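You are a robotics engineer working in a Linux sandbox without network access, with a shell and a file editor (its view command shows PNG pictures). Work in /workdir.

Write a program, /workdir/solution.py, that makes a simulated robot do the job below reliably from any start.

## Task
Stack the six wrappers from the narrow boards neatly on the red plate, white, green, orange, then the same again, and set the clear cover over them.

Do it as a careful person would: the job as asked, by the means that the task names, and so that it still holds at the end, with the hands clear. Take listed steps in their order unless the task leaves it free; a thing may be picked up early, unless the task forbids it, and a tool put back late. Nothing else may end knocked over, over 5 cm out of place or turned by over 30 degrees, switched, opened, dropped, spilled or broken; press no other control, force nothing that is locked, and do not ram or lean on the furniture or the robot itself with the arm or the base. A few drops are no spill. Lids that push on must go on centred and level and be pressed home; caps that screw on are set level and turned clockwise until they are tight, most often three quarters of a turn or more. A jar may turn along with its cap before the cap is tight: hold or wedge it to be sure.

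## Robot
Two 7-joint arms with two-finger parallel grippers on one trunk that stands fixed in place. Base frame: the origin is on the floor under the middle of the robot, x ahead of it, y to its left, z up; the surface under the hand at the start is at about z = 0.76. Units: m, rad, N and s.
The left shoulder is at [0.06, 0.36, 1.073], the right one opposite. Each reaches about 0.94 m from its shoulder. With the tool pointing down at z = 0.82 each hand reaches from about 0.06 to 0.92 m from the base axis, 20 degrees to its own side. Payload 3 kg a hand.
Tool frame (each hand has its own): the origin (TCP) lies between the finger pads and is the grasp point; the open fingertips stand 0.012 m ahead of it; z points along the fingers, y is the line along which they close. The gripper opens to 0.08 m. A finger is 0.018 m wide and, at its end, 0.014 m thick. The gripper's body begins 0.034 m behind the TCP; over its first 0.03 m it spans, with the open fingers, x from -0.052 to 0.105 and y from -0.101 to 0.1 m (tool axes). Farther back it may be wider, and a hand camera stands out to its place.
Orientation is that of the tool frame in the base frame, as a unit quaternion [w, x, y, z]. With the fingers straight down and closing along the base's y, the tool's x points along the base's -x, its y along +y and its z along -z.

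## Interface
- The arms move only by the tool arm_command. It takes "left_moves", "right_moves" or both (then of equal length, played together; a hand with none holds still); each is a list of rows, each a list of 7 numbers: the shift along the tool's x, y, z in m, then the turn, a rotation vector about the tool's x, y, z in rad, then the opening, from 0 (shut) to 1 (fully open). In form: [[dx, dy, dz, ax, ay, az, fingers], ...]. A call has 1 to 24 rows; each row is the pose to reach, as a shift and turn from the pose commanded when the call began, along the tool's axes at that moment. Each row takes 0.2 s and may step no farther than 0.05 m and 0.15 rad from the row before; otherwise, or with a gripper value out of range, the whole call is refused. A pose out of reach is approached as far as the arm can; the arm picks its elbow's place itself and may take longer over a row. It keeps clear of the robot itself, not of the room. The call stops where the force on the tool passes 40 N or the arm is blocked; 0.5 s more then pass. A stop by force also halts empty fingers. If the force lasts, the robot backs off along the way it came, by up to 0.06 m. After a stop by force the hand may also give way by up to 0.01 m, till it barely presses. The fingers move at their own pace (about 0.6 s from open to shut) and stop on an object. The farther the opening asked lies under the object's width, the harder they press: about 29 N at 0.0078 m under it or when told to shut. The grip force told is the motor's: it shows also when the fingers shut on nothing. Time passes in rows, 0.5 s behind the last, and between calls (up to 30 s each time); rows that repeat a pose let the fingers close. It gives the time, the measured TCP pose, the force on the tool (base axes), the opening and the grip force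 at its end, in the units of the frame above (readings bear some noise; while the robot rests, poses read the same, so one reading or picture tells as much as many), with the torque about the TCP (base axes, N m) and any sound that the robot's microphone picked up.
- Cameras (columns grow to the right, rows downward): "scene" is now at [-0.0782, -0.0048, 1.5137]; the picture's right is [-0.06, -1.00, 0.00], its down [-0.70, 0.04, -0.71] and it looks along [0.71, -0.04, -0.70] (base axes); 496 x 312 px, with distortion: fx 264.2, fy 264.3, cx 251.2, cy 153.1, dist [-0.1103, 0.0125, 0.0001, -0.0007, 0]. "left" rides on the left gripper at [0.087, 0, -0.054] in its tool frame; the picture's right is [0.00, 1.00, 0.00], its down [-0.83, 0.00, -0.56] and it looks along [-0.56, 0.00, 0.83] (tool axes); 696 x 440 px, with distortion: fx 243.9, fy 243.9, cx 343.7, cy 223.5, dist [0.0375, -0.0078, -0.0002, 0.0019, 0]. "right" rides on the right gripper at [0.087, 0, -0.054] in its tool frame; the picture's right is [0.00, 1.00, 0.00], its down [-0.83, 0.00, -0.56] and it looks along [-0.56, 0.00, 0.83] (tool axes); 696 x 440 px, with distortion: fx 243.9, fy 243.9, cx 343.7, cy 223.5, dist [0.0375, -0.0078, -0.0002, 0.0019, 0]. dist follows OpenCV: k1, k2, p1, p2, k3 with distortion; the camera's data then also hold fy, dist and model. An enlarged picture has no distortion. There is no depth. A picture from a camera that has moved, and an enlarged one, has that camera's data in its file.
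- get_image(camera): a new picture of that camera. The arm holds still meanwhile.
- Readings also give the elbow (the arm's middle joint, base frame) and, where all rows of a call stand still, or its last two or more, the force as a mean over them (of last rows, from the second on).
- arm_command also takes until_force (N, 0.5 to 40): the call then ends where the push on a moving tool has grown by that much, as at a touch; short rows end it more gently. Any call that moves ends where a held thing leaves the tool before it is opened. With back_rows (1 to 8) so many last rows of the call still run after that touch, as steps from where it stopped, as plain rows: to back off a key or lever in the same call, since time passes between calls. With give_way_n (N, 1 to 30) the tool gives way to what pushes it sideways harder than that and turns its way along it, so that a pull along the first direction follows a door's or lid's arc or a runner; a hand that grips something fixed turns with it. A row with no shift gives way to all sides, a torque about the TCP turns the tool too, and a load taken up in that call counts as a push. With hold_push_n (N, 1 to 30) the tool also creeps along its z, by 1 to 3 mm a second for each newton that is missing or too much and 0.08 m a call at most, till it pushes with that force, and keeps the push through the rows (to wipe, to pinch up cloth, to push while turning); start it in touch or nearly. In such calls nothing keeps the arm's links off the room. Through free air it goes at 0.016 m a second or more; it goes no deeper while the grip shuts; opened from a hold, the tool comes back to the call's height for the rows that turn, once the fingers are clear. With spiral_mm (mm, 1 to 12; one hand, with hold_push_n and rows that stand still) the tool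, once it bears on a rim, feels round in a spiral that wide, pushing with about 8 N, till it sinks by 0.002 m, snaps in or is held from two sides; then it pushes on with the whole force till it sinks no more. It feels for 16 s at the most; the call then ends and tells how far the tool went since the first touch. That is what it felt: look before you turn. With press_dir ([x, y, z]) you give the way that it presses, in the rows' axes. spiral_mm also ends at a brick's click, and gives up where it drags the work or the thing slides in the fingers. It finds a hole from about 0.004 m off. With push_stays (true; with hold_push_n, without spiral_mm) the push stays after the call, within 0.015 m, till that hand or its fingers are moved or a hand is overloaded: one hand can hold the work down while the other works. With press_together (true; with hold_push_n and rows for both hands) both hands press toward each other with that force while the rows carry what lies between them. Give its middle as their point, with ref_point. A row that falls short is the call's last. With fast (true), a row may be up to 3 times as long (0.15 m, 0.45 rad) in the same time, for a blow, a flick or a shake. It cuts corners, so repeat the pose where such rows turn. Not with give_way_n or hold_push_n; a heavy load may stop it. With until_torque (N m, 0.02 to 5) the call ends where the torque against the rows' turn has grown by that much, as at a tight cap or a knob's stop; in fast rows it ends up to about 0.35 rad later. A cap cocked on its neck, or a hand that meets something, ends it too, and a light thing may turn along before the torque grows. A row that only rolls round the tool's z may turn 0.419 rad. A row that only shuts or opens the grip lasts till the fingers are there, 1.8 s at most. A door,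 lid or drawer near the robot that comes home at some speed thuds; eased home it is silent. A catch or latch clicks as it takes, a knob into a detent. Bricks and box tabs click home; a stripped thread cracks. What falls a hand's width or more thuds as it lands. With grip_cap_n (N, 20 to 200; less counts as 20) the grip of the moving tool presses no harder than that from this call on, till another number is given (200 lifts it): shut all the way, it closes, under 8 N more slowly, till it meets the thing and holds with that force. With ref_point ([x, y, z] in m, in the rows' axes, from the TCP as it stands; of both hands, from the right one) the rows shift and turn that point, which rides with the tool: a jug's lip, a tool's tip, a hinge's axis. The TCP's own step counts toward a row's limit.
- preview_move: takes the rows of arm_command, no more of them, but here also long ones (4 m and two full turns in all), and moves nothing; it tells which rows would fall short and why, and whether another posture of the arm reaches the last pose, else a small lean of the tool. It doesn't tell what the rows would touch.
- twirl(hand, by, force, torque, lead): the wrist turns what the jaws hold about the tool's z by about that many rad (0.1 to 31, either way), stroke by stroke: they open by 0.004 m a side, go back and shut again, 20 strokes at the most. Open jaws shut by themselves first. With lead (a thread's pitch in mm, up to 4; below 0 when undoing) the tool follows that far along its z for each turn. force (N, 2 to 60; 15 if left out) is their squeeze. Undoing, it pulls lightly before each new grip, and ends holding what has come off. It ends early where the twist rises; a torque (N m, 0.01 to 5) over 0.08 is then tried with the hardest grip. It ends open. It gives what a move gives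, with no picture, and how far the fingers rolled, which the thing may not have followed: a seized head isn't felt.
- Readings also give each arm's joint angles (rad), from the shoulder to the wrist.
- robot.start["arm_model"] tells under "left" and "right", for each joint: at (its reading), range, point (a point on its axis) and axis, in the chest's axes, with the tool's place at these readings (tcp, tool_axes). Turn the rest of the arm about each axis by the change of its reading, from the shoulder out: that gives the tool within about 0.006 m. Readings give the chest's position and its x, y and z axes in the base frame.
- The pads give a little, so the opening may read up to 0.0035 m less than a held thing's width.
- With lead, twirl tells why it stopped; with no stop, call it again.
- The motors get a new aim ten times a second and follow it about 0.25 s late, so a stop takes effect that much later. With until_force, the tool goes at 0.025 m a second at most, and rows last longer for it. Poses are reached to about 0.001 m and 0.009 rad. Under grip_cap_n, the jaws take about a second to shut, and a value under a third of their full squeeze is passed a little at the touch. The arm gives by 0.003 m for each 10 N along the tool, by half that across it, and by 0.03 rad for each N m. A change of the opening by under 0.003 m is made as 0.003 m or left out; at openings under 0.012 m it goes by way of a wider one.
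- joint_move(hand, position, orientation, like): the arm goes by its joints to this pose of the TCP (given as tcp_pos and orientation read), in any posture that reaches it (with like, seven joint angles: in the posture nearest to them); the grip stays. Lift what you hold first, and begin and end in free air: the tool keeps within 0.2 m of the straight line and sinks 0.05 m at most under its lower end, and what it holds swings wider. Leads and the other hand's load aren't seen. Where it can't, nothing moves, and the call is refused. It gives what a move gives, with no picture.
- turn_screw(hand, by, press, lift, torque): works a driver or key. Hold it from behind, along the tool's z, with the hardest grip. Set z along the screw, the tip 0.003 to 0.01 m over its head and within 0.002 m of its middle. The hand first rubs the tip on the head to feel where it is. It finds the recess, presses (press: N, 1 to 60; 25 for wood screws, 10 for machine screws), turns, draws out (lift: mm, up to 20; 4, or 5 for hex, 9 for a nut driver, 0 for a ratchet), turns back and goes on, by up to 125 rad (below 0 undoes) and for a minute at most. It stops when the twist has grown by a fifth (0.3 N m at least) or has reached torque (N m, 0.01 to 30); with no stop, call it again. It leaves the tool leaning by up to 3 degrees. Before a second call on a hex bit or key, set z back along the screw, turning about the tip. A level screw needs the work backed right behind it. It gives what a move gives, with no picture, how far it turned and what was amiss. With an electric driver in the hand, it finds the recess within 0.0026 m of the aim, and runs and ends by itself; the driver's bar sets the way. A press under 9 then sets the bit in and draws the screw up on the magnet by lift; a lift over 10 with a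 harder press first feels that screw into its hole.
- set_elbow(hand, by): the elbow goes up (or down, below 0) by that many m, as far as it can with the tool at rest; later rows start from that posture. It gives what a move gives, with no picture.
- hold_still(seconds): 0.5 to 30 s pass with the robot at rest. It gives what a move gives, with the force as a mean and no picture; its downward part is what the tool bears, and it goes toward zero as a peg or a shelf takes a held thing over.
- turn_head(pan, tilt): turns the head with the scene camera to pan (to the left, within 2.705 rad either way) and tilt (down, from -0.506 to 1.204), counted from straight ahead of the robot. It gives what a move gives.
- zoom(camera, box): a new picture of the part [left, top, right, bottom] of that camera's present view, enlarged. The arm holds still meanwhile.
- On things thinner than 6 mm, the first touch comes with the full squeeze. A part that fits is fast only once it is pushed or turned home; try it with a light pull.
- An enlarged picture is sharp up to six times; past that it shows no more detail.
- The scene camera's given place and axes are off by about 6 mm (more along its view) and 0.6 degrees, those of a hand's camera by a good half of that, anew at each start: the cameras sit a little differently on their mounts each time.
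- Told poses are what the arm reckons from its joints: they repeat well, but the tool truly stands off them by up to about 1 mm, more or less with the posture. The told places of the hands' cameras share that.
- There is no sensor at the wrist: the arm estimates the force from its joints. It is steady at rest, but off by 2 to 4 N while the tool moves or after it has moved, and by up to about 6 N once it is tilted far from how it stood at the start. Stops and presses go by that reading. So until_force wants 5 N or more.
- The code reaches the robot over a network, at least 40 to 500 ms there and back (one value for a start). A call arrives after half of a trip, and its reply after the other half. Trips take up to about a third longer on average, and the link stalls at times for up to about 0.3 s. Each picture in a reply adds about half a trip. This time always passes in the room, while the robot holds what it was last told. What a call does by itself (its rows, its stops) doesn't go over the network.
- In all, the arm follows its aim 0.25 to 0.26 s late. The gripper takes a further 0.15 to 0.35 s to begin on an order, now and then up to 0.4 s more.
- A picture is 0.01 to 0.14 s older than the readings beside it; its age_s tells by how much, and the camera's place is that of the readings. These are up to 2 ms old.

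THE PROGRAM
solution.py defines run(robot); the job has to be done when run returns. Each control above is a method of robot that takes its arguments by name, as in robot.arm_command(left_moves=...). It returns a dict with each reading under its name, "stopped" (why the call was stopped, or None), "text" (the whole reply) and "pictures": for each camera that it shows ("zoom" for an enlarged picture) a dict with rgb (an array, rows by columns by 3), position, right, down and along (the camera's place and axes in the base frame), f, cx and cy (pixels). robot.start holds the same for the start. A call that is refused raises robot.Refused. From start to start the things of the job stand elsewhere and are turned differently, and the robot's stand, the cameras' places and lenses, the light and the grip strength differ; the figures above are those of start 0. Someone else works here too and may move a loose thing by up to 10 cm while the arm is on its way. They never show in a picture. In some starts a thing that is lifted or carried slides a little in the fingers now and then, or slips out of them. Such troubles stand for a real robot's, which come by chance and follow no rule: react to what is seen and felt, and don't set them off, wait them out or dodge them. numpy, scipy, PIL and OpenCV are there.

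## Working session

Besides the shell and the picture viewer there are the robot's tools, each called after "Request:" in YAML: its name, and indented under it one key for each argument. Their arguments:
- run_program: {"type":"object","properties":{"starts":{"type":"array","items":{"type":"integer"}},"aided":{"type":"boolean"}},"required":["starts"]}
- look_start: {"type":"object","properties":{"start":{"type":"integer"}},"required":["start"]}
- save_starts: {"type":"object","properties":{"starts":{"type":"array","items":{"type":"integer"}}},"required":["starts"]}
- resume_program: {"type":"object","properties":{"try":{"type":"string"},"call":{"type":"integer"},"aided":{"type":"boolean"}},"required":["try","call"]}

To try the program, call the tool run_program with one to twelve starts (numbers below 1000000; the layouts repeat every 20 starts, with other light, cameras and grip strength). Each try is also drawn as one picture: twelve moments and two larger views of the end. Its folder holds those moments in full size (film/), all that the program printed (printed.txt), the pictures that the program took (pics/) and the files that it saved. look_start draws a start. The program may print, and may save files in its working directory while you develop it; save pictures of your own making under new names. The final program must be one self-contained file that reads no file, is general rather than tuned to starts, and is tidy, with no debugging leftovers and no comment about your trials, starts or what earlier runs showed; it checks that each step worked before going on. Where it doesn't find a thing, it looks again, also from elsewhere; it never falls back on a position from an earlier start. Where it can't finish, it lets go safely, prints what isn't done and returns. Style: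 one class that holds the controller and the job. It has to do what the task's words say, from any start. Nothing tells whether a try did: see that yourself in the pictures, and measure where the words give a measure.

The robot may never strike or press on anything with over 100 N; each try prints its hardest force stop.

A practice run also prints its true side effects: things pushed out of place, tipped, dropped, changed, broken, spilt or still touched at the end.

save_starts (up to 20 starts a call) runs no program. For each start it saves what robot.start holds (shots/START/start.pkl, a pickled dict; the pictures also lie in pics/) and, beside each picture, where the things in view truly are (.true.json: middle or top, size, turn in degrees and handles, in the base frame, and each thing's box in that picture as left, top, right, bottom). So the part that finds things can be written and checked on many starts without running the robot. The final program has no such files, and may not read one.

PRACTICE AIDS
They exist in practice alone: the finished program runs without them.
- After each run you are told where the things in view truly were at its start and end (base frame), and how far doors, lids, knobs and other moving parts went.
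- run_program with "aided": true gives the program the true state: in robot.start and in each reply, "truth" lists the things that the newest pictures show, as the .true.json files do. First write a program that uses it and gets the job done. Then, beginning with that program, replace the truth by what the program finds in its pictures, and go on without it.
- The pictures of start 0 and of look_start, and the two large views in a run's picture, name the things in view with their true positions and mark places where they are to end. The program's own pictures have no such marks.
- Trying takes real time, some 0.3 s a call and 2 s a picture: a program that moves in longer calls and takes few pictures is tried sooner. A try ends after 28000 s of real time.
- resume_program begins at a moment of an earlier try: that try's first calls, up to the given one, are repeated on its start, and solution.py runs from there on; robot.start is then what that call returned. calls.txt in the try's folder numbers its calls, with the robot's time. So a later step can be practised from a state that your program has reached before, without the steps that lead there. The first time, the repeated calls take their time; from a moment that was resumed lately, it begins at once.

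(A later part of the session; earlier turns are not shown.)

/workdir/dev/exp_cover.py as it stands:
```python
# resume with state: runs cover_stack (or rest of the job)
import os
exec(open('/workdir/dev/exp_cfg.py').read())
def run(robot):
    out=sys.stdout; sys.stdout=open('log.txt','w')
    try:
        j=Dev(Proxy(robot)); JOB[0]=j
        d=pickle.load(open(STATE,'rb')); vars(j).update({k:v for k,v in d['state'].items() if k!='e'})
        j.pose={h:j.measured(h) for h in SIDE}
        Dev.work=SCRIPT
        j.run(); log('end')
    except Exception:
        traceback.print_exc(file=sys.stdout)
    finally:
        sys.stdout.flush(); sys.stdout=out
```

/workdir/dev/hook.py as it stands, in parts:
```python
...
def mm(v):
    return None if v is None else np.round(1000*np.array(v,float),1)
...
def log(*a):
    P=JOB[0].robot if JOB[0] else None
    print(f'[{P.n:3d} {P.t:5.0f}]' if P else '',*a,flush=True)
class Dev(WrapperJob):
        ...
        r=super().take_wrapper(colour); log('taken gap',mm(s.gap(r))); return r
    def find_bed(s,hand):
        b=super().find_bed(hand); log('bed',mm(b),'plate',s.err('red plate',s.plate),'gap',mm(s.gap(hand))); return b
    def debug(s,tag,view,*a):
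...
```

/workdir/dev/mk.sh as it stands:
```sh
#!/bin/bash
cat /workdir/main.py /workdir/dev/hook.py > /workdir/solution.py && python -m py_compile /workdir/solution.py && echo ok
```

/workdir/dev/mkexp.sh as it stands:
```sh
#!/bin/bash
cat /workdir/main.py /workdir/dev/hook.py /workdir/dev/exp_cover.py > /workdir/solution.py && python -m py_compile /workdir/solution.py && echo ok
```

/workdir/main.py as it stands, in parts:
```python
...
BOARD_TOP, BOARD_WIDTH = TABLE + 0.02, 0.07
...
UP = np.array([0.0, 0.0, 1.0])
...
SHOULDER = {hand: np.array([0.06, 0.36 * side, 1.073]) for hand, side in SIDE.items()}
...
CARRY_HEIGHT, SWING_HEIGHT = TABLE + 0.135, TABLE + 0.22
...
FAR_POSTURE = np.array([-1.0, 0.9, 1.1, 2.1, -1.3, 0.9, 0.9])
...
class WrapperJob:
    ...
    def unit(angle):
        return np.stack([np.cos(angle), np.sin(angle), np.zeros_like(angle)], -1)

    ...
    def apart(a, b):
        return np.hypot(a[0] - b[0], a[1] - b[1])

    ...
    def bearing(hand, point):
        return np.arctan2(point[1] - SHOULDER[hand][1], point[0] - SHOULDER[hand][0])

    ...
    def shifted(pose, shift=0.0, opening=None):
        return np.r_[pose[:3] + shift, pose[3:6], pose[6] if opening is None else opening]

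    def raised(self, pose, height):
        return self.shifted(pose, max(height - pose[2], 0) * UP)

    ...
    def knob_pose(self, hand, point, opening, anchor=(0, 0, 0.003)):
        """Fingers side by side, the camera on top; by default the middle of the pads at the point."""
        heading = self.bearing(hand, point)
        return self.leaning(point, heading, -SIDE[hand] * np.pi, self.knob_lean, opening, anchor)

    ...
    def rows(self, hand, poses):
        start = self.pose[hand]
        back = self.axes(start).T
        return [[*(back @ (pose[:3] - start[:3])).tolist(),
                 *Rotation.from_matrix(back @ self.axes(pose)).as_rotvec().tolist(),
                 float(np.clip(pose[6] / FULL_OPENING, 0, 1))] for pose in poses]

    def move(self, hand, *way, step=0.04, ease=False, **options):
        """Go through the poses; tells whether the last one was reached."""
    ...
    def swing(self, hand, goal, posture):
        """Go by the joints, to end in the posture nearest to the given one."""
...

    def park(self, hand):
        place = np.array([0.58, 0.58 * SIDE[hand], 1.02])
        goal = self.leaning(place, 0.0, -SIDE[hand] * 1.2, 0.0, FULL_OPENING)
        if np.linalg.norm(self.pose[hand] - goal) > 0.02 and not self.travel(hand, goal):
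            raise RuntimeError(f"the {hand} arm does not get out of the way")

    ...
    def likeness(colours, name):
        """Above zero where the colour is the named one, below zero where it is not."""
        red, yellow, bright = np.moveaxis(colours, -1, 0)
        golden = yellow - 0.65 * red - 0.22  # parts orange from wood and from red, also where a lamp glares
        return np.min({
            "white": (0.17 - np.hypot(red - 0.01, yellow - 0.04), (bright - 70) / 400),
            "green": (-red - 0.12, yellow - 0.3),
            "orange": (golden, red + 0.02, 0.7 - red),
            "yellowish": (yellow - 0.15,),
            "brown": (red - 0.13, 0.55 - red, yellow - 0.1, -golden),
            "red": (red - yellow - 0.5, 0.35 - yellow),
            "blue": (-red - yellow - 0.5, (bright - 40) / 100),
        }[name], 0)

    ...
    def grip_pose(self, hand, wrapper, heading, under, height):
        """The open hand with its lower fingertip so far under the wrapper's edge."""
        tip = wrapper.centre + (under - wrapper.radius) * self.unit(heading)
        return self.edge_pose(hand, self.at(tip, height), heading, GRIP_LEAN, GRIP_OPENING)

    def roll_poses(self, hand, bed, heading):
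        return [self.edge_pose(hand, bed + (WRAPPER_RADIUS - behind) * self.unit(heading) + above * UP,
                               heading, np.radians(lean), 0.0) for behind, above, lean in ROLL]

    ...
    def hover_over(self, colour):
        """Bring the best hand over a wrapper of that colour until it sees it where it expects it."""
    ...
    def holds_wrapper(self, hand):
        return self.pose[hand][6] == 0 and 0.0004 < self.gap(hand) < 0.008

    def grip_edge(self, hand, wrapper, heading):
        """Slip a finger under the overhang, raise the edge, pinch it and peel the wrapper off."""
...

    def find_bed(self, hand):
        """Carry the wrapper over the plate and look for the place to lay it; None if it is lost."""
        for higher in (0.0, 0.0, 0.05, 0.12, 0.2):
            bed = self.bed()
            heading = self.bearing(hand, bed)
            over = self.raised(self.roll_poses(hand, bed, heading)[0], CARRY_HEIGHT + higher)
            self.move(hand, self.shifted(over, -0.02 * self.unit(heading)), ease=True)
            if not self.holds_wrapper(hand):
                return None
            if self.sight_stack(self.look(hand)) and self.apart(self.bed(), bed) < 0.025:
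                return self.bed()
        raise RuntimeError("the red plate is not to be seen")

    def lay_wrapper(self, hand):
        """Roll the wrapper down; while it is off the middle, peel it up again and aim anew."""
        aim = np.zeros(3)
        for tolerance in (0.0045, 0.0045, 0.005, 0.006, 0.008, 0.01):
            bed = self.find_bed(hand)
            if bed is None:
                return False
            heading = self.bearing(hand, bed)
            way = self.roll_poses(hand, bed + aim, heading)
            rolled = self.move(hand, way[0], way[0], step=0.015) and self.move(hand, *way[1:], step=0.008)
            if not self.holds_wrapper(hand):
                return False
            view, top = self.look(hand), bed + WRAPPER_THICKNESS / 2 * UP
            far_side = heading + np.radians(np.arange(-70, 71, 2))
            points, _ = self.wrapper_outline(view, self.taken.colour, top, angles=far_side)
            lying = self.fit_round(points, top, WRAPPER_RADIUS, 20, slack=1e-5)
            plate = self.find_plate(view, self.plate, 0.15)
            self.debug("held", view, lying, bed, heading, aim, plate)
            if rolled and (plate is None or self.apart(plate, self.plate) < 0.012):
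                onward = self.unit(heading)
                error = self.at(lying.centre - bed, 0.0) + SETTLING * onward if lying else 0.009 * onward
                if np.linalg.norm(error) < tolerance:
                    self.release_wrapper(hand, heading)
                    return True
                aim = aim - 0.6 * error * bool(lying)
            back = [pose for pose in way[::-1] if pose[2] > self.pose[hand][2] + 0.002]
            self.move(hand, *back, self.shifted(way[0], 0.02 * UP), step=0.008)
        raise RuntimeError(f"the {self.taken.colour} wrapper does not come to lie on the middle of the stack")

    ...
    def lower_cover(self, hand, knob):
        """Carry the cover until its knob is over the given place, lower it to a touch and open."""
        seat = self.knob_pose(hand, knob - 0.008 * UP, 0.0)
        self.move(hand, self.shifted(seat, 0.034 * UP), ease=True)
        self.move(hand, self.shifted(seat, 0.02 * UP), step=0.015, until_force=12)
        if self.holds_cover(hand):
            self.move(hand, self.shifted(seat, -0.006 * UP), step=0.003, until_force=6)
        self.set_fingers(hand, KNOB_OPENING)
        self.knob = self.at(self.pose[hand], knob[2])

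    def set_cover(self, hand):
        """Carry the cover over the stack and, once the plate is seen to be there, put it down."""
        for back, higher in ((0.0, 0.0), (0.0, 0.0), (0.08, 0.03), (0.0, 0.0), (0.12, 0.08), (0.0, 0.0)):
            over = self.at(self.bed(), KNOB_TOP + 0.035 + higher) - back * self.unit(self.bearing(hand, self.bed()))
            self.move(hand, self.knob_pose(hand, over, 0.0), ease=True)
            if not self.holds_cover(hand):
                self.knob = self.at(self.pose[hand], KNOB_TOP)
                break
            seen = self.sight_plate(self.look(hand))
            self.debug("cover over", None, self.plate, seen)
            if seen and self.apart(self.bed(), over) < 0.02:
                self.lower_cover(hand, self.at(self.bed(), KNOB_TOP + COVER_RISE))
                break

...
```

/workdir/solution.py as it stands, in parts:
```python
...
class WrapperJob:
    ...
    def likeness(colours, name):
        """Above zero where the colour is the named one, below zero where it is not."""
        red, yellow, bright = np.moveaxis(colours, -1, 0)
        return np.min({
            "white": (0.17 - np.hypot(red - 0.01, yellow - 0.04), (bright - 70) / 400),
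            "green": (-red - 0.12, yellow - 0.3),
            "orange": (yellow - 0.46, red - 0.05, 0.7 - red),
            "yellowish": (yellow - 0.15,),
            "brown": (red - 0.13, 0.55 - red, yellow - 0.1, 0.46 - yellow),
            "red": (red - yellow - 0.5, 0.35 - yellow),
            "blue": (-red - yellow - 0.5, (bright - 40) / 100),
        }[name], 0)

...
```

```bash
cd /workdir && python - <<'EOF'
s=open('/workdir/main.py').read()
def rep(a,b):
    global s
    assert s.count(a)==1,a
    s=s.replace(a,b)
rep('''        golden = yellow - 0.65 * red - 0.22  # parts orange from wood and from red, also where a lamp glares
''','')
rep('''"orange": (golden, red + 0.02, 0.7 - red),''','''"orange": (yellow - 0.65 * red - 0.22, red + 0.02, 0.7 - red),''')
rep('yellow - 0.1, -golden),','yellow - 0.1, 0.46 - yellow),')
rep('WRAPPER_RADIUS, 20, slack=1e-5)','WRAPPER_RADIUS, 32, slack=1e-5)')
rep('''    def park(self, hand):
''','''    def carry(self, hand, goal, cramped=False):
        """Bring a held thing gently to a pose in free air; by the joints if the arm is cramped or falls short."""
        if cramped or not (self.move(hand, goal, ease=True) or self.reading["stopped"]):
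            above = self.shifted(goal, 0.07 * UP)
            self.move(hand, self.raised(self.pose[hand], above[2]), step=0.02, ease=True)
            self.swing(hand, above, FAR_POSTURE)
            self.move(hand, goal, step=0.02, ease=True)

    def park(self, hand):
''')
rep('''    def find_bed(self, hand):
        """Carry the wrapper over the plate and look for the place to lay it; None if it is lost."""
        for higher in (0.0, 0.0, 0.05, 0.12, 0.2):
''','''    def find_bed(self, hand, cramped):
        """Carry the wrapper over the plate and look for the place to lay it; None if it is lost."""
        for attempt, higher in enumerate((0.0, 0.0, 0.05, 0.12, 0.2)):
''')
rep('''            self.move(hand, self.shifted(over, -0.02 * self.unit(heading)), ease=True)
''','''            self.carry(hand, self.shifted(over, -0.02 * self.unit(heading)), cramped and not attempt)
''')
rep('''        aim = np.zeros(3)
''','''        aim, cramped = np.zeros(3), self.apart(self.pose[hand], SHOULDER[hand]) < 0.52
''')
rep('''            bed = self.find_bed(hand)
''','''            bed = self.find_bed(hand, cramped)
''')
rep('''            if not self.holds_wrapper(hand):
                return False
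            view, top''','''            if not self.holds_wrapper(hand):
                return False
            cramped = not rolled
            view, top''')
rep('''        self.move(hand, self.shifted(seat, 0.034 * UP), ease=True)
''','''        self.carry(hand, self.shifted(seat, 0.034 * UP))
''')
rep('''            self.move(hand, self.knob_pose(hand, over, 0.0), ease=True)
''','''            self.carry(hand, self.knob_pose(hand, over, 0.0))
''')
open('/workdir/main.py','w').write(s)
h=open('/workdir/dev/hook.py').read()
h=h.replace("def find_bed(s,hand):\n        b=super().find_bed(hand);","def find_bed(s,hand,cramped):\n        b=super().find_bed(hand,cramped);")
open('/workdir/dev/hook.py','w').write(h)
EOF
python dev/vis_test.py; dev/mk.sh
```

```text
0: s3PK r5P- l3PK | 1: s3PK r6P- l3-K | 2: s2PK r6PK l1PK | 3: s3PK r6PK l3P-
4: s3PK r0PK l3PK | 5: s1PK r6PK l4PK | 6: s3PK r6PK l3PK | 7: s3PK r6PK l3PK
8: s1PK r5P- l2PK | 9: s2PK r5PK l2P- | 10: s1PK r4PK l3PK | 11: s2PK r5PK l3PK
12: s3PK r6PK l4PK | 13: s1PK r6PK l3P- | 14: s3PK r4PK l3-K | 15: s3PK r5PK l3P-
16: s1PK r6PK l3P- | 17: s2PK r6PK l3PK | 18: s4PK r6PK l3P- | 19: s2PK r5PK l3PK
ws 46 mean [ 3.9  2.6 43.6 -0.5 21.7 54.6] sd [8.7 5.7 0.8 0.9 1.9 7. ] min [-12.8  -8.   41.8  -2.   17.7  39. ] max [23.5 14.7 45.   1.7 26.  75. ]
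ps 20 mean [4.6 2.5] sd [8.9 6. ] min [-12.5  -7.6] max [21.3 14.3]
ks 20 mean [0.5 1.5] sd [12.   6.8] min [-23.  -9.] max [23. 15.]
wh 162 mean [-0.7 -0.8 41.6 -0.2 18.3 54.7] sd [3.  4.5 1.3 0.8 2.4 8.1] min [ -9.  -13.   38.9  -2.9   7.3  31. ] max [ 9.9 14.2 44.8  1.6 23.8 78. ]
ph 38 mean [-2.1  2.9] sd [5.  6.1] min [-16.5 -10.3] max [ 6.5 21.2]
kh 31 mean [-7.9 -4. ] sd [5.5 6.2] min [-20. -18.] max [5. 8.]
0.530431067943573
ok
```

Request:
run_program:
  starts: [316,74,64,62,50]
  aided: true

```text
start 316: the program ran to its end; ended at 203 s after 135 calls; force stops 0; side effects: none; picture: runs/032_start316/film.png
truly, at the start (base frame, m): white wrapper middle [0.492, 0.142, 0.78], its own corners [[0.525, 0.121, 0.781], [0.513, 0.175, 0.781], [0.459, 0.163, 0.78], [0.47, 0.107, 0.78]], 100% lying open; white wrapper middle [0.649, -0.573, 0.78], its own corners [[0.685, -0.591, 0.781], [0.667, -0.538, 0.781], [0.614, -0.555, 0.78], [0.631, -0.608, 0.78]], 100% lying open; green wrapper middle [0.515, 0.039, 0.78], its own corners [[0.549, 0.018, 0.781], [0.535, 0.072, 0.781], [0.48, 0.062, 0.78], [0.493, 0.006, 0.78]], 100% lying open; green wrapper middle [0.616, -0.473, 0.78], its own corners [[0.651, -0.491, 0.781], [0.635, -0.437, 0.781], [0.582, -0.455, 0.78], [0.598, -0.51, 0.78]], 100% lying open; orange wrapper middle [0.469, 0.244, 0.78], its own corners [[0.503, 0.223, 0.781], [0.491, 0.278, 0.781], [0.436, 0.265, 0.78], [0.447, 0.21, 0.78]], 100% lying open; orange wrapper middle [0.584, -0.373, 0.78], its own corners [[0.62, -0.391, 0.781], [0.602, -0.338, 0.781], [0.547, -0.355, 0.78], [0.566, -0.409, 0.78]], 100% lying open; clear cover middle [0.771, 0.089, 0.788], turned -109.0 degrees; red plate middle [0.583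, -0.152, 0.77], turned -1.0 degrees; narrow board middle [0.505, 0.145, 0.77], turned -78.0 degrees; dumpling middle [0.856, -0.133, 0.772]; dumpling middle [0.872, -0.201, 0.774]; dumpling middle [0.892, -0.123, 0.772]; dumpling middle [0.879, -0.272, 0.774]; dumpling middle [0.906, -0.193, 0.774]; dumpling middle [0.928, -0.127, 0.773]; dumpling middle [0.916, -0.263, 0.772]
truly, at the end (base frame, m): white wrapper middle [0.582, -0.152, 0.769], its own corners [[0.581, -0.192, 0.769], [0.622, -0.153, 0.769], [0.582, -0.112, 0.769], [0.541, -0.151, 0.769]], 100% lying open; white wrapper middle [0.649, -0.573, 0.78], its own corners [[0.685, -0.591, 0.781], [0.667, -0.538, 0.781], [0.614, -0.555, 0.78], [0.631, -0.608, 0.78]], 100% lying open; green wrapper middle [0.515, 0.039, 0.78], its own corners [[0.549, 0.018, 0.781], [0.535, 0.072, 0.781], [0.48, 0.062, 0.78], [0.493, 0.006, 0.78]], 100% lying open; green wrapper middle [0.578, -0.153, 0.77], its own corners [[0.613, -0.169, 0.77], [0.594, -0.117, 0.77], [0.542, -0.137, 0.77], [0.561, -0.191, 0.77]], 100% lying open; orange wrapper middle [0.468, 0.243, 0.78], its own corners [[0.501, 0.22, 0.781], [0.491, 0.276, 0.781], [0.436, 0.264, 0.78], [0.446, 0.209, 0.779]], 100% lying open; orange wrapper middle [0.584, -0.373, 0.78], its own corners [[0.62, -0.391, 0.781], [0.602, -0.338, 0.781], [0.547, -0.355, 0.78], [0.566, -0.409, 0.78]], 100% lying open; clear cover middle [0.771, 0.089, 0.788], turned -109.0 degrees; red plate middle [0.583, -0.152, 0.77], turned -1.0 degrees; narrow board middle [0.629, -0.469, 0.77], turned -72.0 degrees; filling paddle middle [0.859, -0.736, 0.851], turned 96.0 degrees; finished dumpling wrapper middle [0.876, -0.484, 0.761], its own corners [[0.905, -0.514, 0.761],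 [0.903, -0.457, 0.761], [0.845, -0.454, 0.761], [0.847, -0.513, 0.761]], 100% lying open; second roller swivel middle [0.773, -0.875, 0.781], turned to 0.0 degrees (shut 0.0, open 360.0); finished dumpling wrapper middle [0.917, -0.505, 0.761], its own corners [[0.944, -0.534, 0.761], [0.944, -0.472, 0.761], [0.886, -0.479, 0.762], [0.886, -0.533, 0.761]], 100% lying open; dumpling middle [0.891, -0.408, 0.774]
truly, parts that move: second roller swivel turns from 0 (shut) to 360 (open) degrees: 0 at the start, 0 to 0 on the way, 0 at the end

start 74: the program ran to its end; ended at 372 s after 215 calls; force stops 0; side effects: none; picture: runs/032_start74/film.png
truly, at the start (base frame, m): white wrapper middle [0.449, 0.159, 0.78], its own corners [[0.48, 0.134, 0.781], [0.473, 0.19, 0.781], [0.418, 0.183, 0.78], [0.424, 0.127, 0.78]], 100% lying open; white wrapper middle [0.478, -0.591, 0.78], its own corners [[0.508, -0.618, 0.781], [0.504, -0.562, 0.781], [0.448, -0.565, 0.78], [0.451, -0.621, 0.78]], 100% lying open; green wrapper middle [0.461, 0.055, 0.78], its own corners [[0.493, 0.03, 0.781], [0.485, 0.085, 0.781], [0.429, 0.08, 0.78], [0.437, 0.024, 0.78]], 100% lying open; green wrapper middle [0.472, -0.486, 0.78], its own corners [[0.501, -0.512, 0.781], [0.499, -0.456, 0.781], [0.443, -0.46, 0.78], [0.444, -0.517, 0.78]], 100% lying open; orange wrapper middle [0.437, 0.263, 0.78], its own corners [[0.468, 0.239, 0.781], [0.461, 0.295, 0.781], [0.406, 0.287, 0.78], [0.411, 0.231, 0.78]], 100% lying open; orange wrapper middle [0.466, -0.381, 0.78], its own corners [[0.496, -0.408, 0.781], [0.492, -0.352, 0.781], [0.436, -0.354, 0.78], [0.44, -0.411, 0.78]], 100% lying open; clear cover middle [0.684, 0.207, 0.788], turned 64.0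 degrees; red plate middle [0.476, -0.169, 0.77], turned -91.0 degrees; narrow board middle [0.462, 0.161, 0.77], turned -83.0 degrees; dumpling middle [0.806, -0.133, 0.772]; dumpling middle [0.842, -0.123, 0.772]; dumpling middle [0.822, -0.201, 0.774]; dumpling middle [0.856, -0.193, 0.774]; dumpling middle [0.878, -0.127, 0.773]; dumpling middle [0.829, -0.272, 0.774]; dumpling middle [0.891, -0.197, 0.774]
truly, at the end (base frame, m): white wrapper middle [0.474, -0.173, 0.773], its own corners [[0.512, -0.188, 0.773], [0.488, -0.136, 0.773], [0.437, -0.159, 0.773], [0.46, -0.21, 0.773]], 100% lying open; green wrapper middle [0.472, -0.17, 0.774], its own corners [[0.466, -0.21, 0.774], [0.51, -0.176, 0.774], [0.479, -0.129, 0.774], [0.433, -0.164, 0.774]], 100% lying open; orange wrapper middle [0.473, -0.174, 0.771], its own corners [[0.51, -0.189, 0.771], [0.488, -0.137, 0.771], [0.437, -0.159, 0.771], [0.457, -0.212, 0.771]], 100% lying open; orange wrapper middle [0.476, -0.171, 0.776], its own corners [[0.512, -0.186, 0.776], [0.491, -0.135, 0.776], [0.438, -0.155, 0.776], [0.46, -0.207, 0.776]], 100% lying open; clear cover middle [0.473, -0.166, 0.797], turned 26.0 degrees; red plate middle [0.476, -0.169, 0.77], turned -91.0 degrees; narrow board middle [0.485, -0.485, 0.77], turned -87.0 degrees; filling paddle middle [0.809, -0.736, 0.851], turned 96.0 degrees; finished dumpling wrapper middle [0.826, -0.484, 0.761], its own corners [[0.855, -0.514, 0.761], [0.853, -0.457, 0.761], [0.795, -0.454, 0.761], [0.797, -0.513, 0.761]], 100% lying open; finished dumpling wrapper middle [0.867, -0.505, 0.761], its own corners [[0.894, -0.535, 0.761], [0.894, -0.472, 0.761], [0.836, -0.479, 0.762], [0.836, -0.533, 0.761]], 100% lying open; dumpling middle [0.841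, -0.408, 0.774]; second roller swivel middle [0.723, -0.875, 0.781], turned to 0.0 degrees (shut 0.0, open 360.0); full basin of greens middle [0.906, -0.726, 0.805], turned 90.0 degrees; dumpling middle [0.877, -0.402, 0.775]; dumpling middle [0.829, -0.339, 0.773]; paper napkin middle [0.921, -0.548, 0.761], its own corners [[0.982, -0.583, 0.76], [0.962, -0.491, 0.76], [0.866, -0.509, 0.76], [0.884, -0.602, 0.761]], 100% lying open
truly, parts that move: second roller swivel turns from 0 (shut) to 360 (open) degrees: 0 at the start, 0 to 0 on the way, 0 at the end

start 64: the program ran to its end; ended at 326 s after 182 calls; force stops 0; side effects: none; picture: runs/032_start64/film.png
truly, at the start (base frame, m): white wrapper middle [0.459, 0.099, 0.78], its own corners [[0.486, 0.071, 0.781], [0.488, 0.127, 0.781], [0.432, 0.128, 0.78], [0.429, 0.071, 0.78]], 100% lying open; white wrapper middle [0.468, -0.621, 0.78], its own corners [[0.495, -0.651, 0.781], [0.497, -0.595, 0.781], [0.441, -0.591, 0.78], [0.438, -0.647, 0.78]], 100% lying open; green wrapper middle [0.457, -0.005, 0.78], its own corners [[0.484, -0.035, 0.781], [0.484, 0.021, 0.781], [0.428, 0.024, 0.78], [0.428, -0.033, 0.78]], 100% lying open; green wrapper middle [0.474, -0.516, 0.78], its own corners [[0.5, -0.545, 0.781], [0.505, -0.489, 0.781], [0.449, -0.487, 0.78], [0.443, -0.543, 0.78]], 100% lying open; orange wrapper middle [0.461, 0.204, 0.78], its own corners [[0.489, 0.176, 0.781], [0.49, 0.232, 0.781], [0.434, 0.233, 0.78], [0.432, 0.176, 0.78]], 100% lying open; orange wrapper middle [0.481, -0.411, 0.78], its own corners [[0.508, -0.441, 0.781], [0.51, -0.385, 0.781], [0.454, -0.38, 0.78], [0.451, -0.437, 0.78]], 100% lying open; clear cover middle [0.673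, 0.046, 0.788], turned -23.0 degrees; red plate middle [0.507, -0.192, 0.77], turned -91.0 degrees; narrow board middle [0.472, 0.099, 0.77], turned -91.0 degrees; dumpling middle [0.806, -0.183, 0.772]; dumpling middle [0.822, -0.251, 0.774]; dumpling middle [0.829, -0.322, 0.774]; dumpling middle [0.842, -0.173, 0.772]; dumpling middle [0.856, -0.243, 0.774]; dumpling middle [0.829, -0.389, 0.773]; dumpling middle [0.866, -0.313, 0.772]
truly, at the end (base frame, m): white wrapper middle [0.508, -0.189, 0.769], its own corners [[0.504, -0.229, 0.769], [0.548, -0.193, 0.769], [0.512, -0.15, 0.769], [0.467, -0.185, 0.769]], 100% lying open; white wrapper middle [0.508, -0.192, 0.773], its own corners [[0.545, -0.209, 0.773], [0.524, -0.156, 0.773], [0.471, -0.175, 0.773], [0.491, -0.228, 0.773]], 100% lying open; green wrapper middle [0.502, -0.194, 0.774], its own corners [[0.539, -0.211, 0.774], [0.519, -0.159, 0.774], [0.465, -0.177, 0.774], [0.485, -0.23, 0.774]], 100% lying open; orange wrapper middle [0.507, -0.192, 0.776], its own corners [[0.503, -0.231, 0.776], [0.547, -0.196, 0.776], [0.511, -0.153, 0.776], [0.466, -0.187, 0.776]], 100% lying open; orange wrapper middle [0.503, -0.194, 0.771], its own corners [[0.539, -0.211, 0.771], [0.519, -0.159, 0.771], [0.466, -0.177, 0.772], [0.487, -0.231, 0.771]], 100% lying open; clear cover middle [0.502, -0.195, 0.797], turned -48.0 degrees; red plate middle [0.507, -0.192, 0.77], turned -91.0 degrees; narrow board middle [0.487, -0.517, 0.77], turned -94.0 degrees; filling paddle middle [0.809, -0.786, 0.851], turned 96.0 degrees; finished dumpling wrapper middle [0.826, -0.534, 0.761], its own corners [[0.855, -0.564, 0.761], [0.853, -0.507, 0.761], [0.795, -0.504, 0.761], [0.797, -0.563, 0.761]], 100% lying open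; dumpling middle [0.841, -0.458, 0.774]; finished dumpling wrapper middle [0.867, -0.555, 0.761], its own corners [[0.894, -0.585, 0.761], [0.894, -0.522, 0.761], [0.836, -0.529, 0.762], [0.836, -0.583, 0.761]], 100% lying open; dumpling middle [0.829, -0.389, 0.773]; dumpling middle [0.877, -0.452, 0.775]; dumpling middle [0.865, -0.382, 0.774]; paper napkin middle [0.921, -0.598, 0.761], its own corners [[0.982, -0.633, 0.76], [0.962, -0.541, 0.76], [0.866, -0.559, 0.76], [0.884, -0.652, 0.761]], 100% lying open
truly, parts that move: second roller swivel turns from 0 (shut) to 360 (open) degrees: 0 at the start, 0 to 0 on the way, 0 at the end

start 62: the program ran to its end; ended at 301 s after 165 calls; force stops 0; side effects: none; picture: runs/032_start62/film.png
truly, at the start (base frame, m): white wrapper middle [0.501, -0.021, 0.78], its own corners [[0.533, -0.046, 0.781], [0.526, 0.01, 0.781], [0.47, 0.003, 0.78], [0.476, -0.053, 0.78]], 100% lying open; white wrapper middle [0.536, -0.736, 0.78], its own corners [[0.569, -0.761, 0.781], [0.56, -0.705, 0.781], [0.504, -0.712, 0.78], [0.512, -0.768, 0.78]], 100% lying open; green wrapper middle [0.514, -0.126, 0.78], its own corners [[0.546, -0.151, 0.781], [0.538, -0.095, 0.781], [0.481, -0.1, 0.78], [0.49, -0.157, 0.78]], 100% lying open; green wrapper middle [0.522, -0.632, 0.78], its own corners [[0.553, -0.656, 0.781], [0.546, -0.6, 0.781], [0.491, -0.609, 0.78], [0.497, -0.665, 0.78]], 100% lying open; orange wrapper middle [0.489, 0.083, 0.78], its own corners [[0.52, 0.058, 0.781], [0.514, 0.115, 0.781], [0.458, 0.107, 0.78], [0.464, 0.051, 0.78]], 100% lying open; orange wrapper middle [0.507, -0.528, 0.78], its own corners [[0.539, -0.552, 0.781], [0.531, -0.497, 0.781], [0.475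, -0.503, 0.78], [0.483, -0.56, 0.78]], 100% lying open; clear cover middle [0.698, -0.091, 0.788], turned 174.0 degrees; red plate middle [0.618, -0.291, 0.77], turned 178.0 degrees; narrow board middle [0.514, -0.02, 0.77], turned -83.0 degrees; narrow board middle [0.534, -0.63, 0.77], turned -82.0 degrees
truly, at the end (base frame, m): white wrapper middle [0.617, -0.291, 0.769], its own corners [[0.647, -0.316, 0.769], [0.642, -0.26, 0.769], [0.586, -0.266, 0.769], [0.591, -0.323, 0.769]], 100% lying open; white wrapper middle [0.615, -0.292, 0.773], its own corners [[0.647, -0.318, 0.773], [0.641, -0.261, 0.773], [0.585, -0.266, 0.773], [0.59, -0.322, 0.773]], 100% lying open; green wrapper middle [0.612, -0.292, 0.77], its own corners [[0.643, -0.318, 0.77], [0.637, -0.262, 0.77], [0.58, -0.266, 0.77], [0.587, -0.322, 0.77]], 100% lying open; orange wrapper middle [0.611, -0.293, 0.776], its own corners [[0.642, -0.319, 0.776], [0.637, -0.263, 0.776], [0.582, -0.268, 0.776], [0.585, -0.324, 0.776]], 100% lying open; orange wrapper middle [0.612, -0.292, 0.771], its own corners [[0.643, -0.317, 0.772], [0.636, -0.261, 0.771], [0.58, -0.266, 0.771], [0.586, -0.322, 0.771]], 100% lying open; clear cover middle [0.612, -0.291, 0.797], turned 159.0 degrees; red plate middle [0.618, -0.291, 0.77], turned 178.0 degrees; narrow board middle [0.534, -0.63, 0.77], turned -82.0 degrees; dumpling middle [0.891, -0.558, 0.774]; finished dumpling wrapper middle [0.876, -0.634, 0.761], its own corners [[0.905, -0.664, 0.761], [0.903, -0.607, 0.761], [0.846, -0.604, 0.761], [0.847, -0.663, 0.761]], 100% lying open; dumpling middle [0.879, -0.489, 0.773]; dumpling middle [0.879, -0.422, 0.774]; dumpling middle [0.927, -0.552, 0.775]; dumpling middle [0.915, -0.482, 0.774]; finished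 dumpling wrapper middle [0.917, -0.655, 0.761], its own corners [[0.944, -0.684, 0.761], [0.944, -0.622, 0.761], [0.886, -0.629, 0.762], [0.886, -0.683, 0.761]], 100% lying open; dumpling middle [0.872, -0.351, 0.774]
truly, parts that move: second roller swivel turns from 0 (shut) to 360 (open) degrees: 0 at the start, 0 to 0 on the way, 0 at the end

start 50: the program ran to its end; ended at 349 s after 199 calls; force stops 0; side effects: none; picture: runs/032_start50/film.png
truly, at the start (base frame, m): white wrapper middle [0.47, 0.138, 0.78], its own corners [[0.491, 0.104, 0.781], [0.503, 0.159, 0.781], [0.448, 0.171, 0.78], [0.435, 0.116, 0.78]], 100% lying open; white wrapper middle [0.478, -0.572, 0.78], its own corners [[0.5, -0.606, 0.781], [0.511, -0.551, 0.781], [0.456, -0.539, 0.78], [0.444, -0.594, 0.78]], 100% lying open; green wrapper middle [0.447, 0.035, 0.78], its own corners [[0.469, 0.001, 0.781], [0.48, 0.056, 0.781], [0.425, 0.07, 0.78], [0.414, 0.014, 0.78]], 100% lying open; green wrapper middle [0.5, -0.469, 0.78], its own corners [[0.521, -0.502, 0.781], [0.533, -0.447, 0.781], [0.478, -0.437, 0.78], [0.465, -0.492, 0.78]], 100% lying open; orange wrapper middle [0.492, 0.24, 0.78], its own corners [[0.514, 0.207, 0.781], [0.526, 0.262, 0.781], [0.471, 0.273, 0.78], [0.458, 0.218, 0.78]], 100% lying open; orange wrapper middle [0.521, -0.367, 0.78], its own corners [[0.543, -0.4, 0.781], [0.554, -0.345, 0.781], [0.499, -0.332, 0.78], [0.488, -0.388, 0.78]], 100% lying open; clear cover middle [0.654, 0.094, 0.788], turned -119.0 degrees; red plate middle [0.495, -0.147, 0.77], turned -91.0 degrees; dumpling middle [0.822, -0.201, 0.774]; dumpling middle [0.829, -0.272, 0.774]; dumpling middle [0.806, -0.133, 0.772]; narrow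 board middle [0.482, 0.135, 0.77], turned -102.0 degrees; dumpling middle [0.856, -0.193, 0.774]; dumpling middle [0.829, -0.339, 0.773]; dumpling middle [0.842, -0.123, 0.772]; dumpling middle [0.866, -0.263, 0.772]
truly, at the end (base frame, m): white wrapper middle [0.498, -0.145, 0.773], its own corners [[0.535, -0.16, 0.773], [0.513, -0.108, 0.773], [0.461, -0.13, 0.773], [0.483, -0.182, 0.773]], 100% lying open; green wrapper middle [0.497, -0.147, 0.774], its own corners [[0.493, -0.187, 0.774], [0.535, -0.151, 0.774], [0.501, -0.106, 0.774], [0.457, -0.143, 0.774]], 100% lying open; orange wrapper middle [0.494, -0.148, 0.776], its own corners [[0.532, -0.161, 0.776], [0.506, -0.111, 0.776], [0.455, -0.135, 0.776], [0.481, -0.185, 0.776]], 100% lying open; clear cover middle [0.495, -0.144, 0.797], turned -144.0 degrees; red plate middle [0.495, -0.147, 0.77], turned -91.0 degrees; narrow board middle [0.512, -0.472, 0.77], turned -102.0 degrees; filling paddle middle [0.809, -0.736, 0.851], turned 96.0 degrees; finished dumpling wrapper middle [0.826, -0.484, 0.761], its own corners [[0.855, -0.514, 0.761], [0.853, -0.457, 0.761], [0.795, -0.454, 0.761], [0.797, -0.513, 0.761]], 100% lying open; finished dumpling wrapper middle [0.867, -0.505, 0.761], its own corners [[0.894, -0.535, 0.761], [0.894, -0.472, 0.761], [0.836, -0.479, 0.762], [0.836, -0.533, 0.761]], 100% lying open; dumpling middle [0.841, -0.408, 0.774]; full basin of greens middle [0.906, -0.726, 0.805], turned 90.0 degrees; dumpling middle [0.877, -0.402, 0.775]; dumpling middle [0.829, -0.339, 0.773]; paper napkin middle [0.921, -0.548, 0.761], its own corners [[0.982, -0.583, 0.76], [0.962, -0.491, 0.76], [0.866, -0.509, 0.76], [0.884, -0.602, 0.761]], 100% lying open; dumpling middle [0.912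, -0.407, 0.773]
truly, parts that move: second roller swivel turns from 0 (shut) to 360 (open) degrees: 0 at the start, 0 to 0 on the way, 0 at the end
```

```bash
cd /workdir && cut -c1-230 runs/032_start316/log.txt | grep -v "^$" | sed -n 8,50p; python dev/summ.py '032_start??'; grep -h "refused\|short " runs/032_start??/log.txt | cut -c1-200 | head -20
```

```text
[ 35    61]    swing l [0.53, 0.1, 0.98] 2.7s [-0.9, 0.8, 1.7, 2.4, -1.6, 1.2, 0.2]
[ 36    62]    swing l [0.45, 0.14, 0.9] 1.3s [-1.1, 0.8, 1.6, 2.7, -1.8, 1.1, 0.4]
[ 38    64] hover white left err [-2.4 -1.2  0.7] r 42.1 over 18.1 head 12 slant 0.00 sup 58
[ 42    74] taken gap 1.4
[ 44    78]    swing l [0.6, -0.15, 0.97] 2.7s [-0.1, 0.8, 1.0, 1.7, -1.2, 0.6, -0.8]
[ 46    80] bed [ 581.7 -151.8  768. ] plate err [-1.3  0.2  9. ] gap 1.4
[ 49    85] held al 3.5 sd -1.9 sup 64 aim [0. 0. 0.] plate [-1.  -1.6  0. ]
[ 52    90] bed [ 580.5 -151.7  768. ] plate err [-2.5  0.3  9. ] gap 1.4
[ 55    95] held al 0.9 sd -1.5 sup 66 aim [-1.1  2.7  0. ] plate [-0.4 -2.7  0. ]
[ 57    98] laid al -0.1 sd -0.6 r 40.4 sup 76
[ 57    98]    true stack w[-1.  0.] bed [-2.5  0.3]
[ 59   102]    swing l [0.58, 0.58, 1.02] 3.4s [-1.7, 1.0, 1.6, 2.0, -1.0, 1.4, -1.0]
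[ 62   108] hover green right err [0.2 0.  0.7] r 39.6 over 15.6 head 18 slant 0.00 sup 60
[ 66   118] taken gap 1.7
[ 68   121] bed [ 581.6 -151.8  769.4] plate err [0.4 0.7 9. ] gap 1.7
[ 71   126] held al -3.9 sd 1.4 sup 61 aim [0. 0. 0.] plate [-0.6 -0.1  0. ]
[ 73   129] laid al -3.9 sd -0.4 r 39.3 sup 82
[ 73   129]    true stack w[-1.  0.] g[-5. -1.] bed [-1.4  0.2]
[ 75   132]    swing r [0.58, -0.58, 1.02] 1.9s [-1.7, 0.9, 1.6, 2.0, -0.9, 1.3, -1.0]
[ 78   137]    swing l [0.58, 0.2, 0.98] 2.0s [-1.3, 0.4, 1.6, 2.4, -1.4, 0.6, -0.0]
[ 79   138]    swing l [0.43, 0.25, 0.9] 1.6s [-1.8, 0.4, 1.9, 2.8, -1.8, 0.6, 0.4]
[ 81   141] hover orange left err [-0.5  0.4  0.7] r 41.1 over 16.1 head 12 slant 0.00 sup 64
[ 85   150] taken gap 1.7
[ 86   152] refused it found no way there; nothing moved
[ 86   152]    swing l [0.59, -0.16, 0.97] 0.0s [-1.2, -0.7, 1.3, 2.5, -2.1, -0.5, 1.1]
[ 88   158]    TEXT left hand out of reach, approached as far as the arm can: row 3 (row 3: joint 3, 5, 6 at its end (1 is at the shoulder); short by 0.014 m and 0.035 rad)
[ 88   158]    move short left [-16.4  47.7   7.2 113.8  24.6  54.9   0. ] [-2.23, -0.84, 2.85, 1.22, -2.84, -0.57, 1.47]
[ 89   158] bed [ 578.7 -153.6  770.8] plate err [-1.1  0.1  9. ] gap 1.7
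[ 90   160]    TEXT left hand out of reach, approached as far as the arm can: row 2 (row 2: joint 3, 5, 6 at its end (1 is at the shoulder); short by 0.014 m and 0.017 rad)
[ 90   160]    move short left [-23.7  53.6  36.4 100.8  22.4  41.3   0. ] [-2.24, -0.89, 2.86, 1.16, -2.82, -0.58, 1.45]
[ 91   160] held al -11.9 sd -12.9 sup 38 aim [0. 0. 0.] plate [-0.1  0.4  0. ]
[ 92   161]    TEXT left hand out of reach, approached as far as the arm can: row 2 (row 2: joint 3, 5, 6 at its end (1 is at the shoulder); short by 0.009 m and 0.035 rad)
[ 92   161]    move short left [-21.3  47.7  15.9  88.7  40.6  43.5   0. ] [-2.22, -0.91, 2.84, 1.14, -2.82, -0.58, 1.46]
[ 93   162]    TEXT left hand out of reach, approached as far as the arm can: row 2 (row 2: joint 3, 5, 6 at its end (1 is at the shoulder); short by 0.007 m and 0.0 rad)
[ 93   162]    move short left [ -0.8   1.  -60.2   1.8   9.9  -0.2   0. ] [-2.2, -0.88, 2.82, 1.15, -2.82, -0.58, 1.46]
[ 93   162] refused it found no way there; nothing moved
[ 93   162]    swing l [0.59, -0.16, 0.97] 0.0s [-2.2, -0.9, 2.8, 1.2, -2.8, -0.6, 1.5]
[ 94   163]    TEXT left hand out of reach, approached as far as the arm can: row 2 (row 2: joint 3, 5, 6 at its end (1 is at the shoulder); short by 0.019 m and 0.052 rad)
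[ 94   163]    move short left [-7.5 27.3  6.4 68.9 49.6 17.5  0. ] [-2.22, -0.89, 2.84, 1.14, -2.8, -0.56, 1.43]
[ 95   163] bed [ 579.2 -155.1  770.8] plate err [-1.2  0.6  9. ] gap 1.7
[ 96   164]    TEXT left hand out of reach, approached as far as the arm can: row 1 (row 1: joint 3, 5, 6 at its end (1 is at the shoulder); short by 0.008 m and 0.017 rad)
[ 96   164]    move short left [-22.1  39.4  39.   67.8  56.7  31.4   0. ] [-2.2, -0.92, 2.81, 1.12, -2.8, -0.57, 1.44]
[ 97   164] held none aim [0. 0. 0.] plate [-0.2  0.2  0. ]
032_start50 | wL (-4,1) =-2,-0 | gR (-5,-3) (-0,-1) =1,-2 | oL (-3,0) =-1,-1 | wR (0,-3) =1,-2 | gL (-7,-3) (-1,-1) =2,-0 | oR (-4,-2) =-4,-2
    w[1 2] g[3 2] o[0 2] w[3 2] g[2 0] o[-1 -1]  13:survey6 175:knob 177:knob 186:touch 194:knob 196:knob DONE 349s
032_start62 | wR (-1,0) =-1,0 | gR (-4,-2) =-4,-2 | oR (-0,0) =-2,-2 | wR (3,-1) =2,-2 | gR (-1,0) =-1,-1 | oR (-1,-1) =-3,-2
    w[-1 0] g[-6 -1] o[-6 -1] w[-3 -1] g[-6 -1] o[-7 -2]  24:survey6 
      [ 88   162] refused it found no way there; nothing moved
      
      [ 96   177]    TEXT right hand out of reach, approached as far as the arm can: row 3 (row 3: joint 5, 6 at its end (1 is at the shoulder); short by 0.027 m and 0.0 rad)
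      
      [ 96   177]    move short right [ -1.1   0.1 -27.5  -0.3   6.5   2.4   0. ] [0.38, 0.41, -0.35, 1.8, -2.85, -0.57, 1.32]
      
      [101   187] MOVED white wrapper [ 542. -735.  781.] by 6.2
      145:knob 147:knob 156:touch 159:knob 161:knob DONE 301s
032_start64 | wL (-1,0) =-1,1 | gR (-4,-1) =-3,-2 | oR (-4,-2) =-4,-2 | wR gap2.0>1.6 (3,-2) =3,-1 | gR (-3,-1) =-4,-2 | oL (2,3) =2,2
    w[1 3] g[-2 0] o[-4 -2] w[1 0] g[-5 -2] o[0 0]  13:survey6 
      [142   258] MOVED orange wrapper [467. 205. 781.] by 6.2
      158:knob 160:knob 169:touch 177:knob 179:knob DONE 326s
032_start74 | wL (1,-1) =1,-1 | gR (-5,0) =-5,-1 | oR (-2,-1) =-2,-2 | wR (2,-1) =2,-1 | gL (-5,-3) (-0,-1) =0,1 | oR (2,-2) =2,-1
    w[0 -1] g[-4 -4] o[-3 -5] w[-2 -4] g[-4 -1] o[0 -2]  13:survey6 
      [ 82   141] refused it found no way there; nothing moved
      
      [ 83   144]    TEXT left hand out of reach, approached as far as the arm can: row 6 (row 6: the arm would meet the robot's body; short by 0.01 m and 0.0 rad)
      
      [ 83   144]    move short left [ 9.6 -3.  91.9 -1.7 -0.5  0.3  0. ] [-2.47, 0.7, 2.55, 3.02, -1.31, 0.49, -0.24]
      
      [ 86   151]    TEXT left hand out of reach, approached as far as the arm can: row 6 (row 6: the arm would meet the robot's body; short by 0.01 m and 0.0 rad)
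      
      [ 86   151]    move short left [ 9.3 -2.3 91.9 -3.1  5.5 -2.6  0. ] [-2.46, 0.71, 2.54, 3.02, -1.34, 0.49, -0.23]
      
      [ 91   159] refused it found no way there; nothing moved
      
      [ 92   162]    TEXT right hand out of reach, approached as far as the arm can: row 6 (row 6: the arm would meet the robot's body; short by 0.011 m and 0.0 rad)
      
      [ 92   162]    move short right [10.6  0.  92.3  0.4 -1.3  0.4  0. ] [-2.72, 0.63, 2.4, 3.0, -1.25, 0.23, -0.75]
      
      [ 95   170]    TEXT right hand out of reach, approached as far as the arm can: row 6 (row 6: the arm would meet the robot's body; short by 0.012 m and 0.0 rad)
      
      [ 95   170]    move short right [12.9  0.2 92.2  0.4 -2.7 -1.1  0. ] [-2.71, 0.62, 2.4, 3.0, -1.25, 0.23, -0.74]
      
      [162   292] refused it found no way there; nothing moved
      188:knob 190:knob 199:touch 207:knob 209:knob DONE 372s
[186   327]    move short left [ 0.7 -0.2  6.9 -1.5 -0.6  2.2  0. ] [-0.2, 1.14, 1.08, 1.94, -1.9, 0.63, -2.02]
[ 88   162] refused it found no way there; nothing moved
[ 96   177]    TEXT right hand out of reach, approached as far as the arm can: row 3 (row 3: joint 5, 6 at its end (1 is at the shoulder); short by 0.027 m and 0.0 rad)
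[ 96   177]    move short right [ -1.1   0.1 -27.5  -0.3   6.5   2.4   0. ] [0.38, 0.41, -0.35, 1.8, -2.85, -0.57, 1.32]
[156   289]    move short right [ 0.8  0.2 10.4  3.5 -2.5 -1.2  0. ] [-1.09, 0.9, 1.06, 2.27, -2.05, 0.52, -1.74]
[169   305]    move short left [ 0.7 -0.2  8.8 -4.1  0.1 -1.9  0. ] [-0.04, 1.18, 1.04, 1.77, -1.79, 0.61, -2.13]
[ 82   141] refused it found no way there; nothing moved
[ 83   144]    TEXT left hand out of reach, approached as far as the arm can: row 6 (row 6: the arm would meet the robot's body; short by 0.01 m and 0.0 rad)
[ 83   144]    move short left [ 9.6 -3.  91.9 -1.7 -0.5  0.3  0. ] [-2.47, 0.7, 2.55, 3.02, -1.31, 0.49, -0.24]
[ 86   151]    TEXT left hand out of reach, approached as far as the arm can: row 6 (row 6: the arm would meet the robot's body; short by 0.01 m and 0.0 rad)
[ 86   151]    move short left [ 9.3 -2.3 91.9 -3.1  5.5 -2.6  0. ] [-2.46, 0.71, 2.54, 3.02, -1.34, 0.49, -0.23]
[ 91   159] refused it found no way there; nothing moved
[ 92   162]    TEXT right hand out of reach, approached as far as the arm can: row 6 (row 6: the arm would meet the robot's body; short by 0.011 m and 0.0 rad)
[ 92   162]    move short right [10.6  0.  92.3  0.4 -1.3  0.4  0. ] [-2.72, 0.63, 2.4, 3.0, -1.25, 0.23, -0.75]
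[ 95   170]    TEXT right hand out of reach, approached as far as the arm can: row 6 (row 6: the arm would meet the robot's body; short by 0.012 m and 0.0 rad)
[ 95   170]    move short right [12.9  0.2 92.2  0.4 -2.7 -1.1  0. ] [-2.71, 0.62, 2.4, 3.0, -1.25, 0.23, -0.74]
[162   292] refused it found no way there; nothing moved
[199   351]    move short left [ 0.8  0.4  9.5  3.3  7.3 -1.2  0. ] [-0.13, 1.12, 1.06, 1.92, -1.88, 0.61, -2.02]
```

```bash
cd /workdir && cat > dev/exp_cfg.py <<'EOF'
STATE='/workdir/runs/032_start316/c081.pkl'
def SCRIPT(j):
    hand='left'; Q=lambda t:log(t,np.round(j.reading[hand+'_joint angles'],2).tolist(),mm(j.reading[hand+'_tcp_pos']),'elbow',mm(j.reading[hand+'_elbow']))
    w,hand,heading=j.hover_over('orange'); j.taken=w; Q('hover')
    bed=j.bed(); h2=j.bearing(hand,bed); roll=j.roll_poses(hand,bed,h2); over=j.shifted(j.raised(roll[0],CARRY_HEIGHT),-0.02*j.unit(h2))
    grip=j.grip_pose(hand,w,heading,0.006,BOARD_TOP-0.0095); lifted=j.shifted(grip,0.025*j.unit(heading)+0.12*UP)
    def prev(tag,*poses):
        r=j.robot.preview_move(**{hand+'_moves':j.rows(hand,poses)}); log('PREVIEW',tag,[k for k in r if k not in j.reading],r['text'][:500])
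    out=j.unit(j.bearing(hand,lifted))
    prev('direct',grip,lifted,over,*roll)
    for d in (0.1,0.2):
        prev('out %s'%d,grip,lifted,j.shifted(lifted,d*out),over,*roll)
        prev('on %s'%d,grip,lifted,j.shifted(lifted,d*j.unit(heading)),over,*roll)
    mv=Dev.move
    def move(s,*a,**k):
        r=mv(s,*a,**k); Q('  moved'); return r
    Dev.move=move
    j.grip_edge(hand,w,heading)
    prev('direct',over,*roll)
    lifted=j.pose[hand]
    for d in (0.1,0.2):
        prev('out %s'%d,j.shifted(lifted,d*out),over,*roll)
        prev('on %s'%d,j.shifted(lifted,d*j.unit(heading)),over,*roll)
    for k in range(3): j.move(hand,j.shifted(j.pose[hand],0.05*j.unit(heading)))
    a=j.pose[hand]
    for k in range(1,7): j.move(hand,a+(over-a)*k/6)
    j.move(hand,*roll[:3]); j.move(hand,over)
EOF
dev/mkexp.sh
```

```text
ok
```

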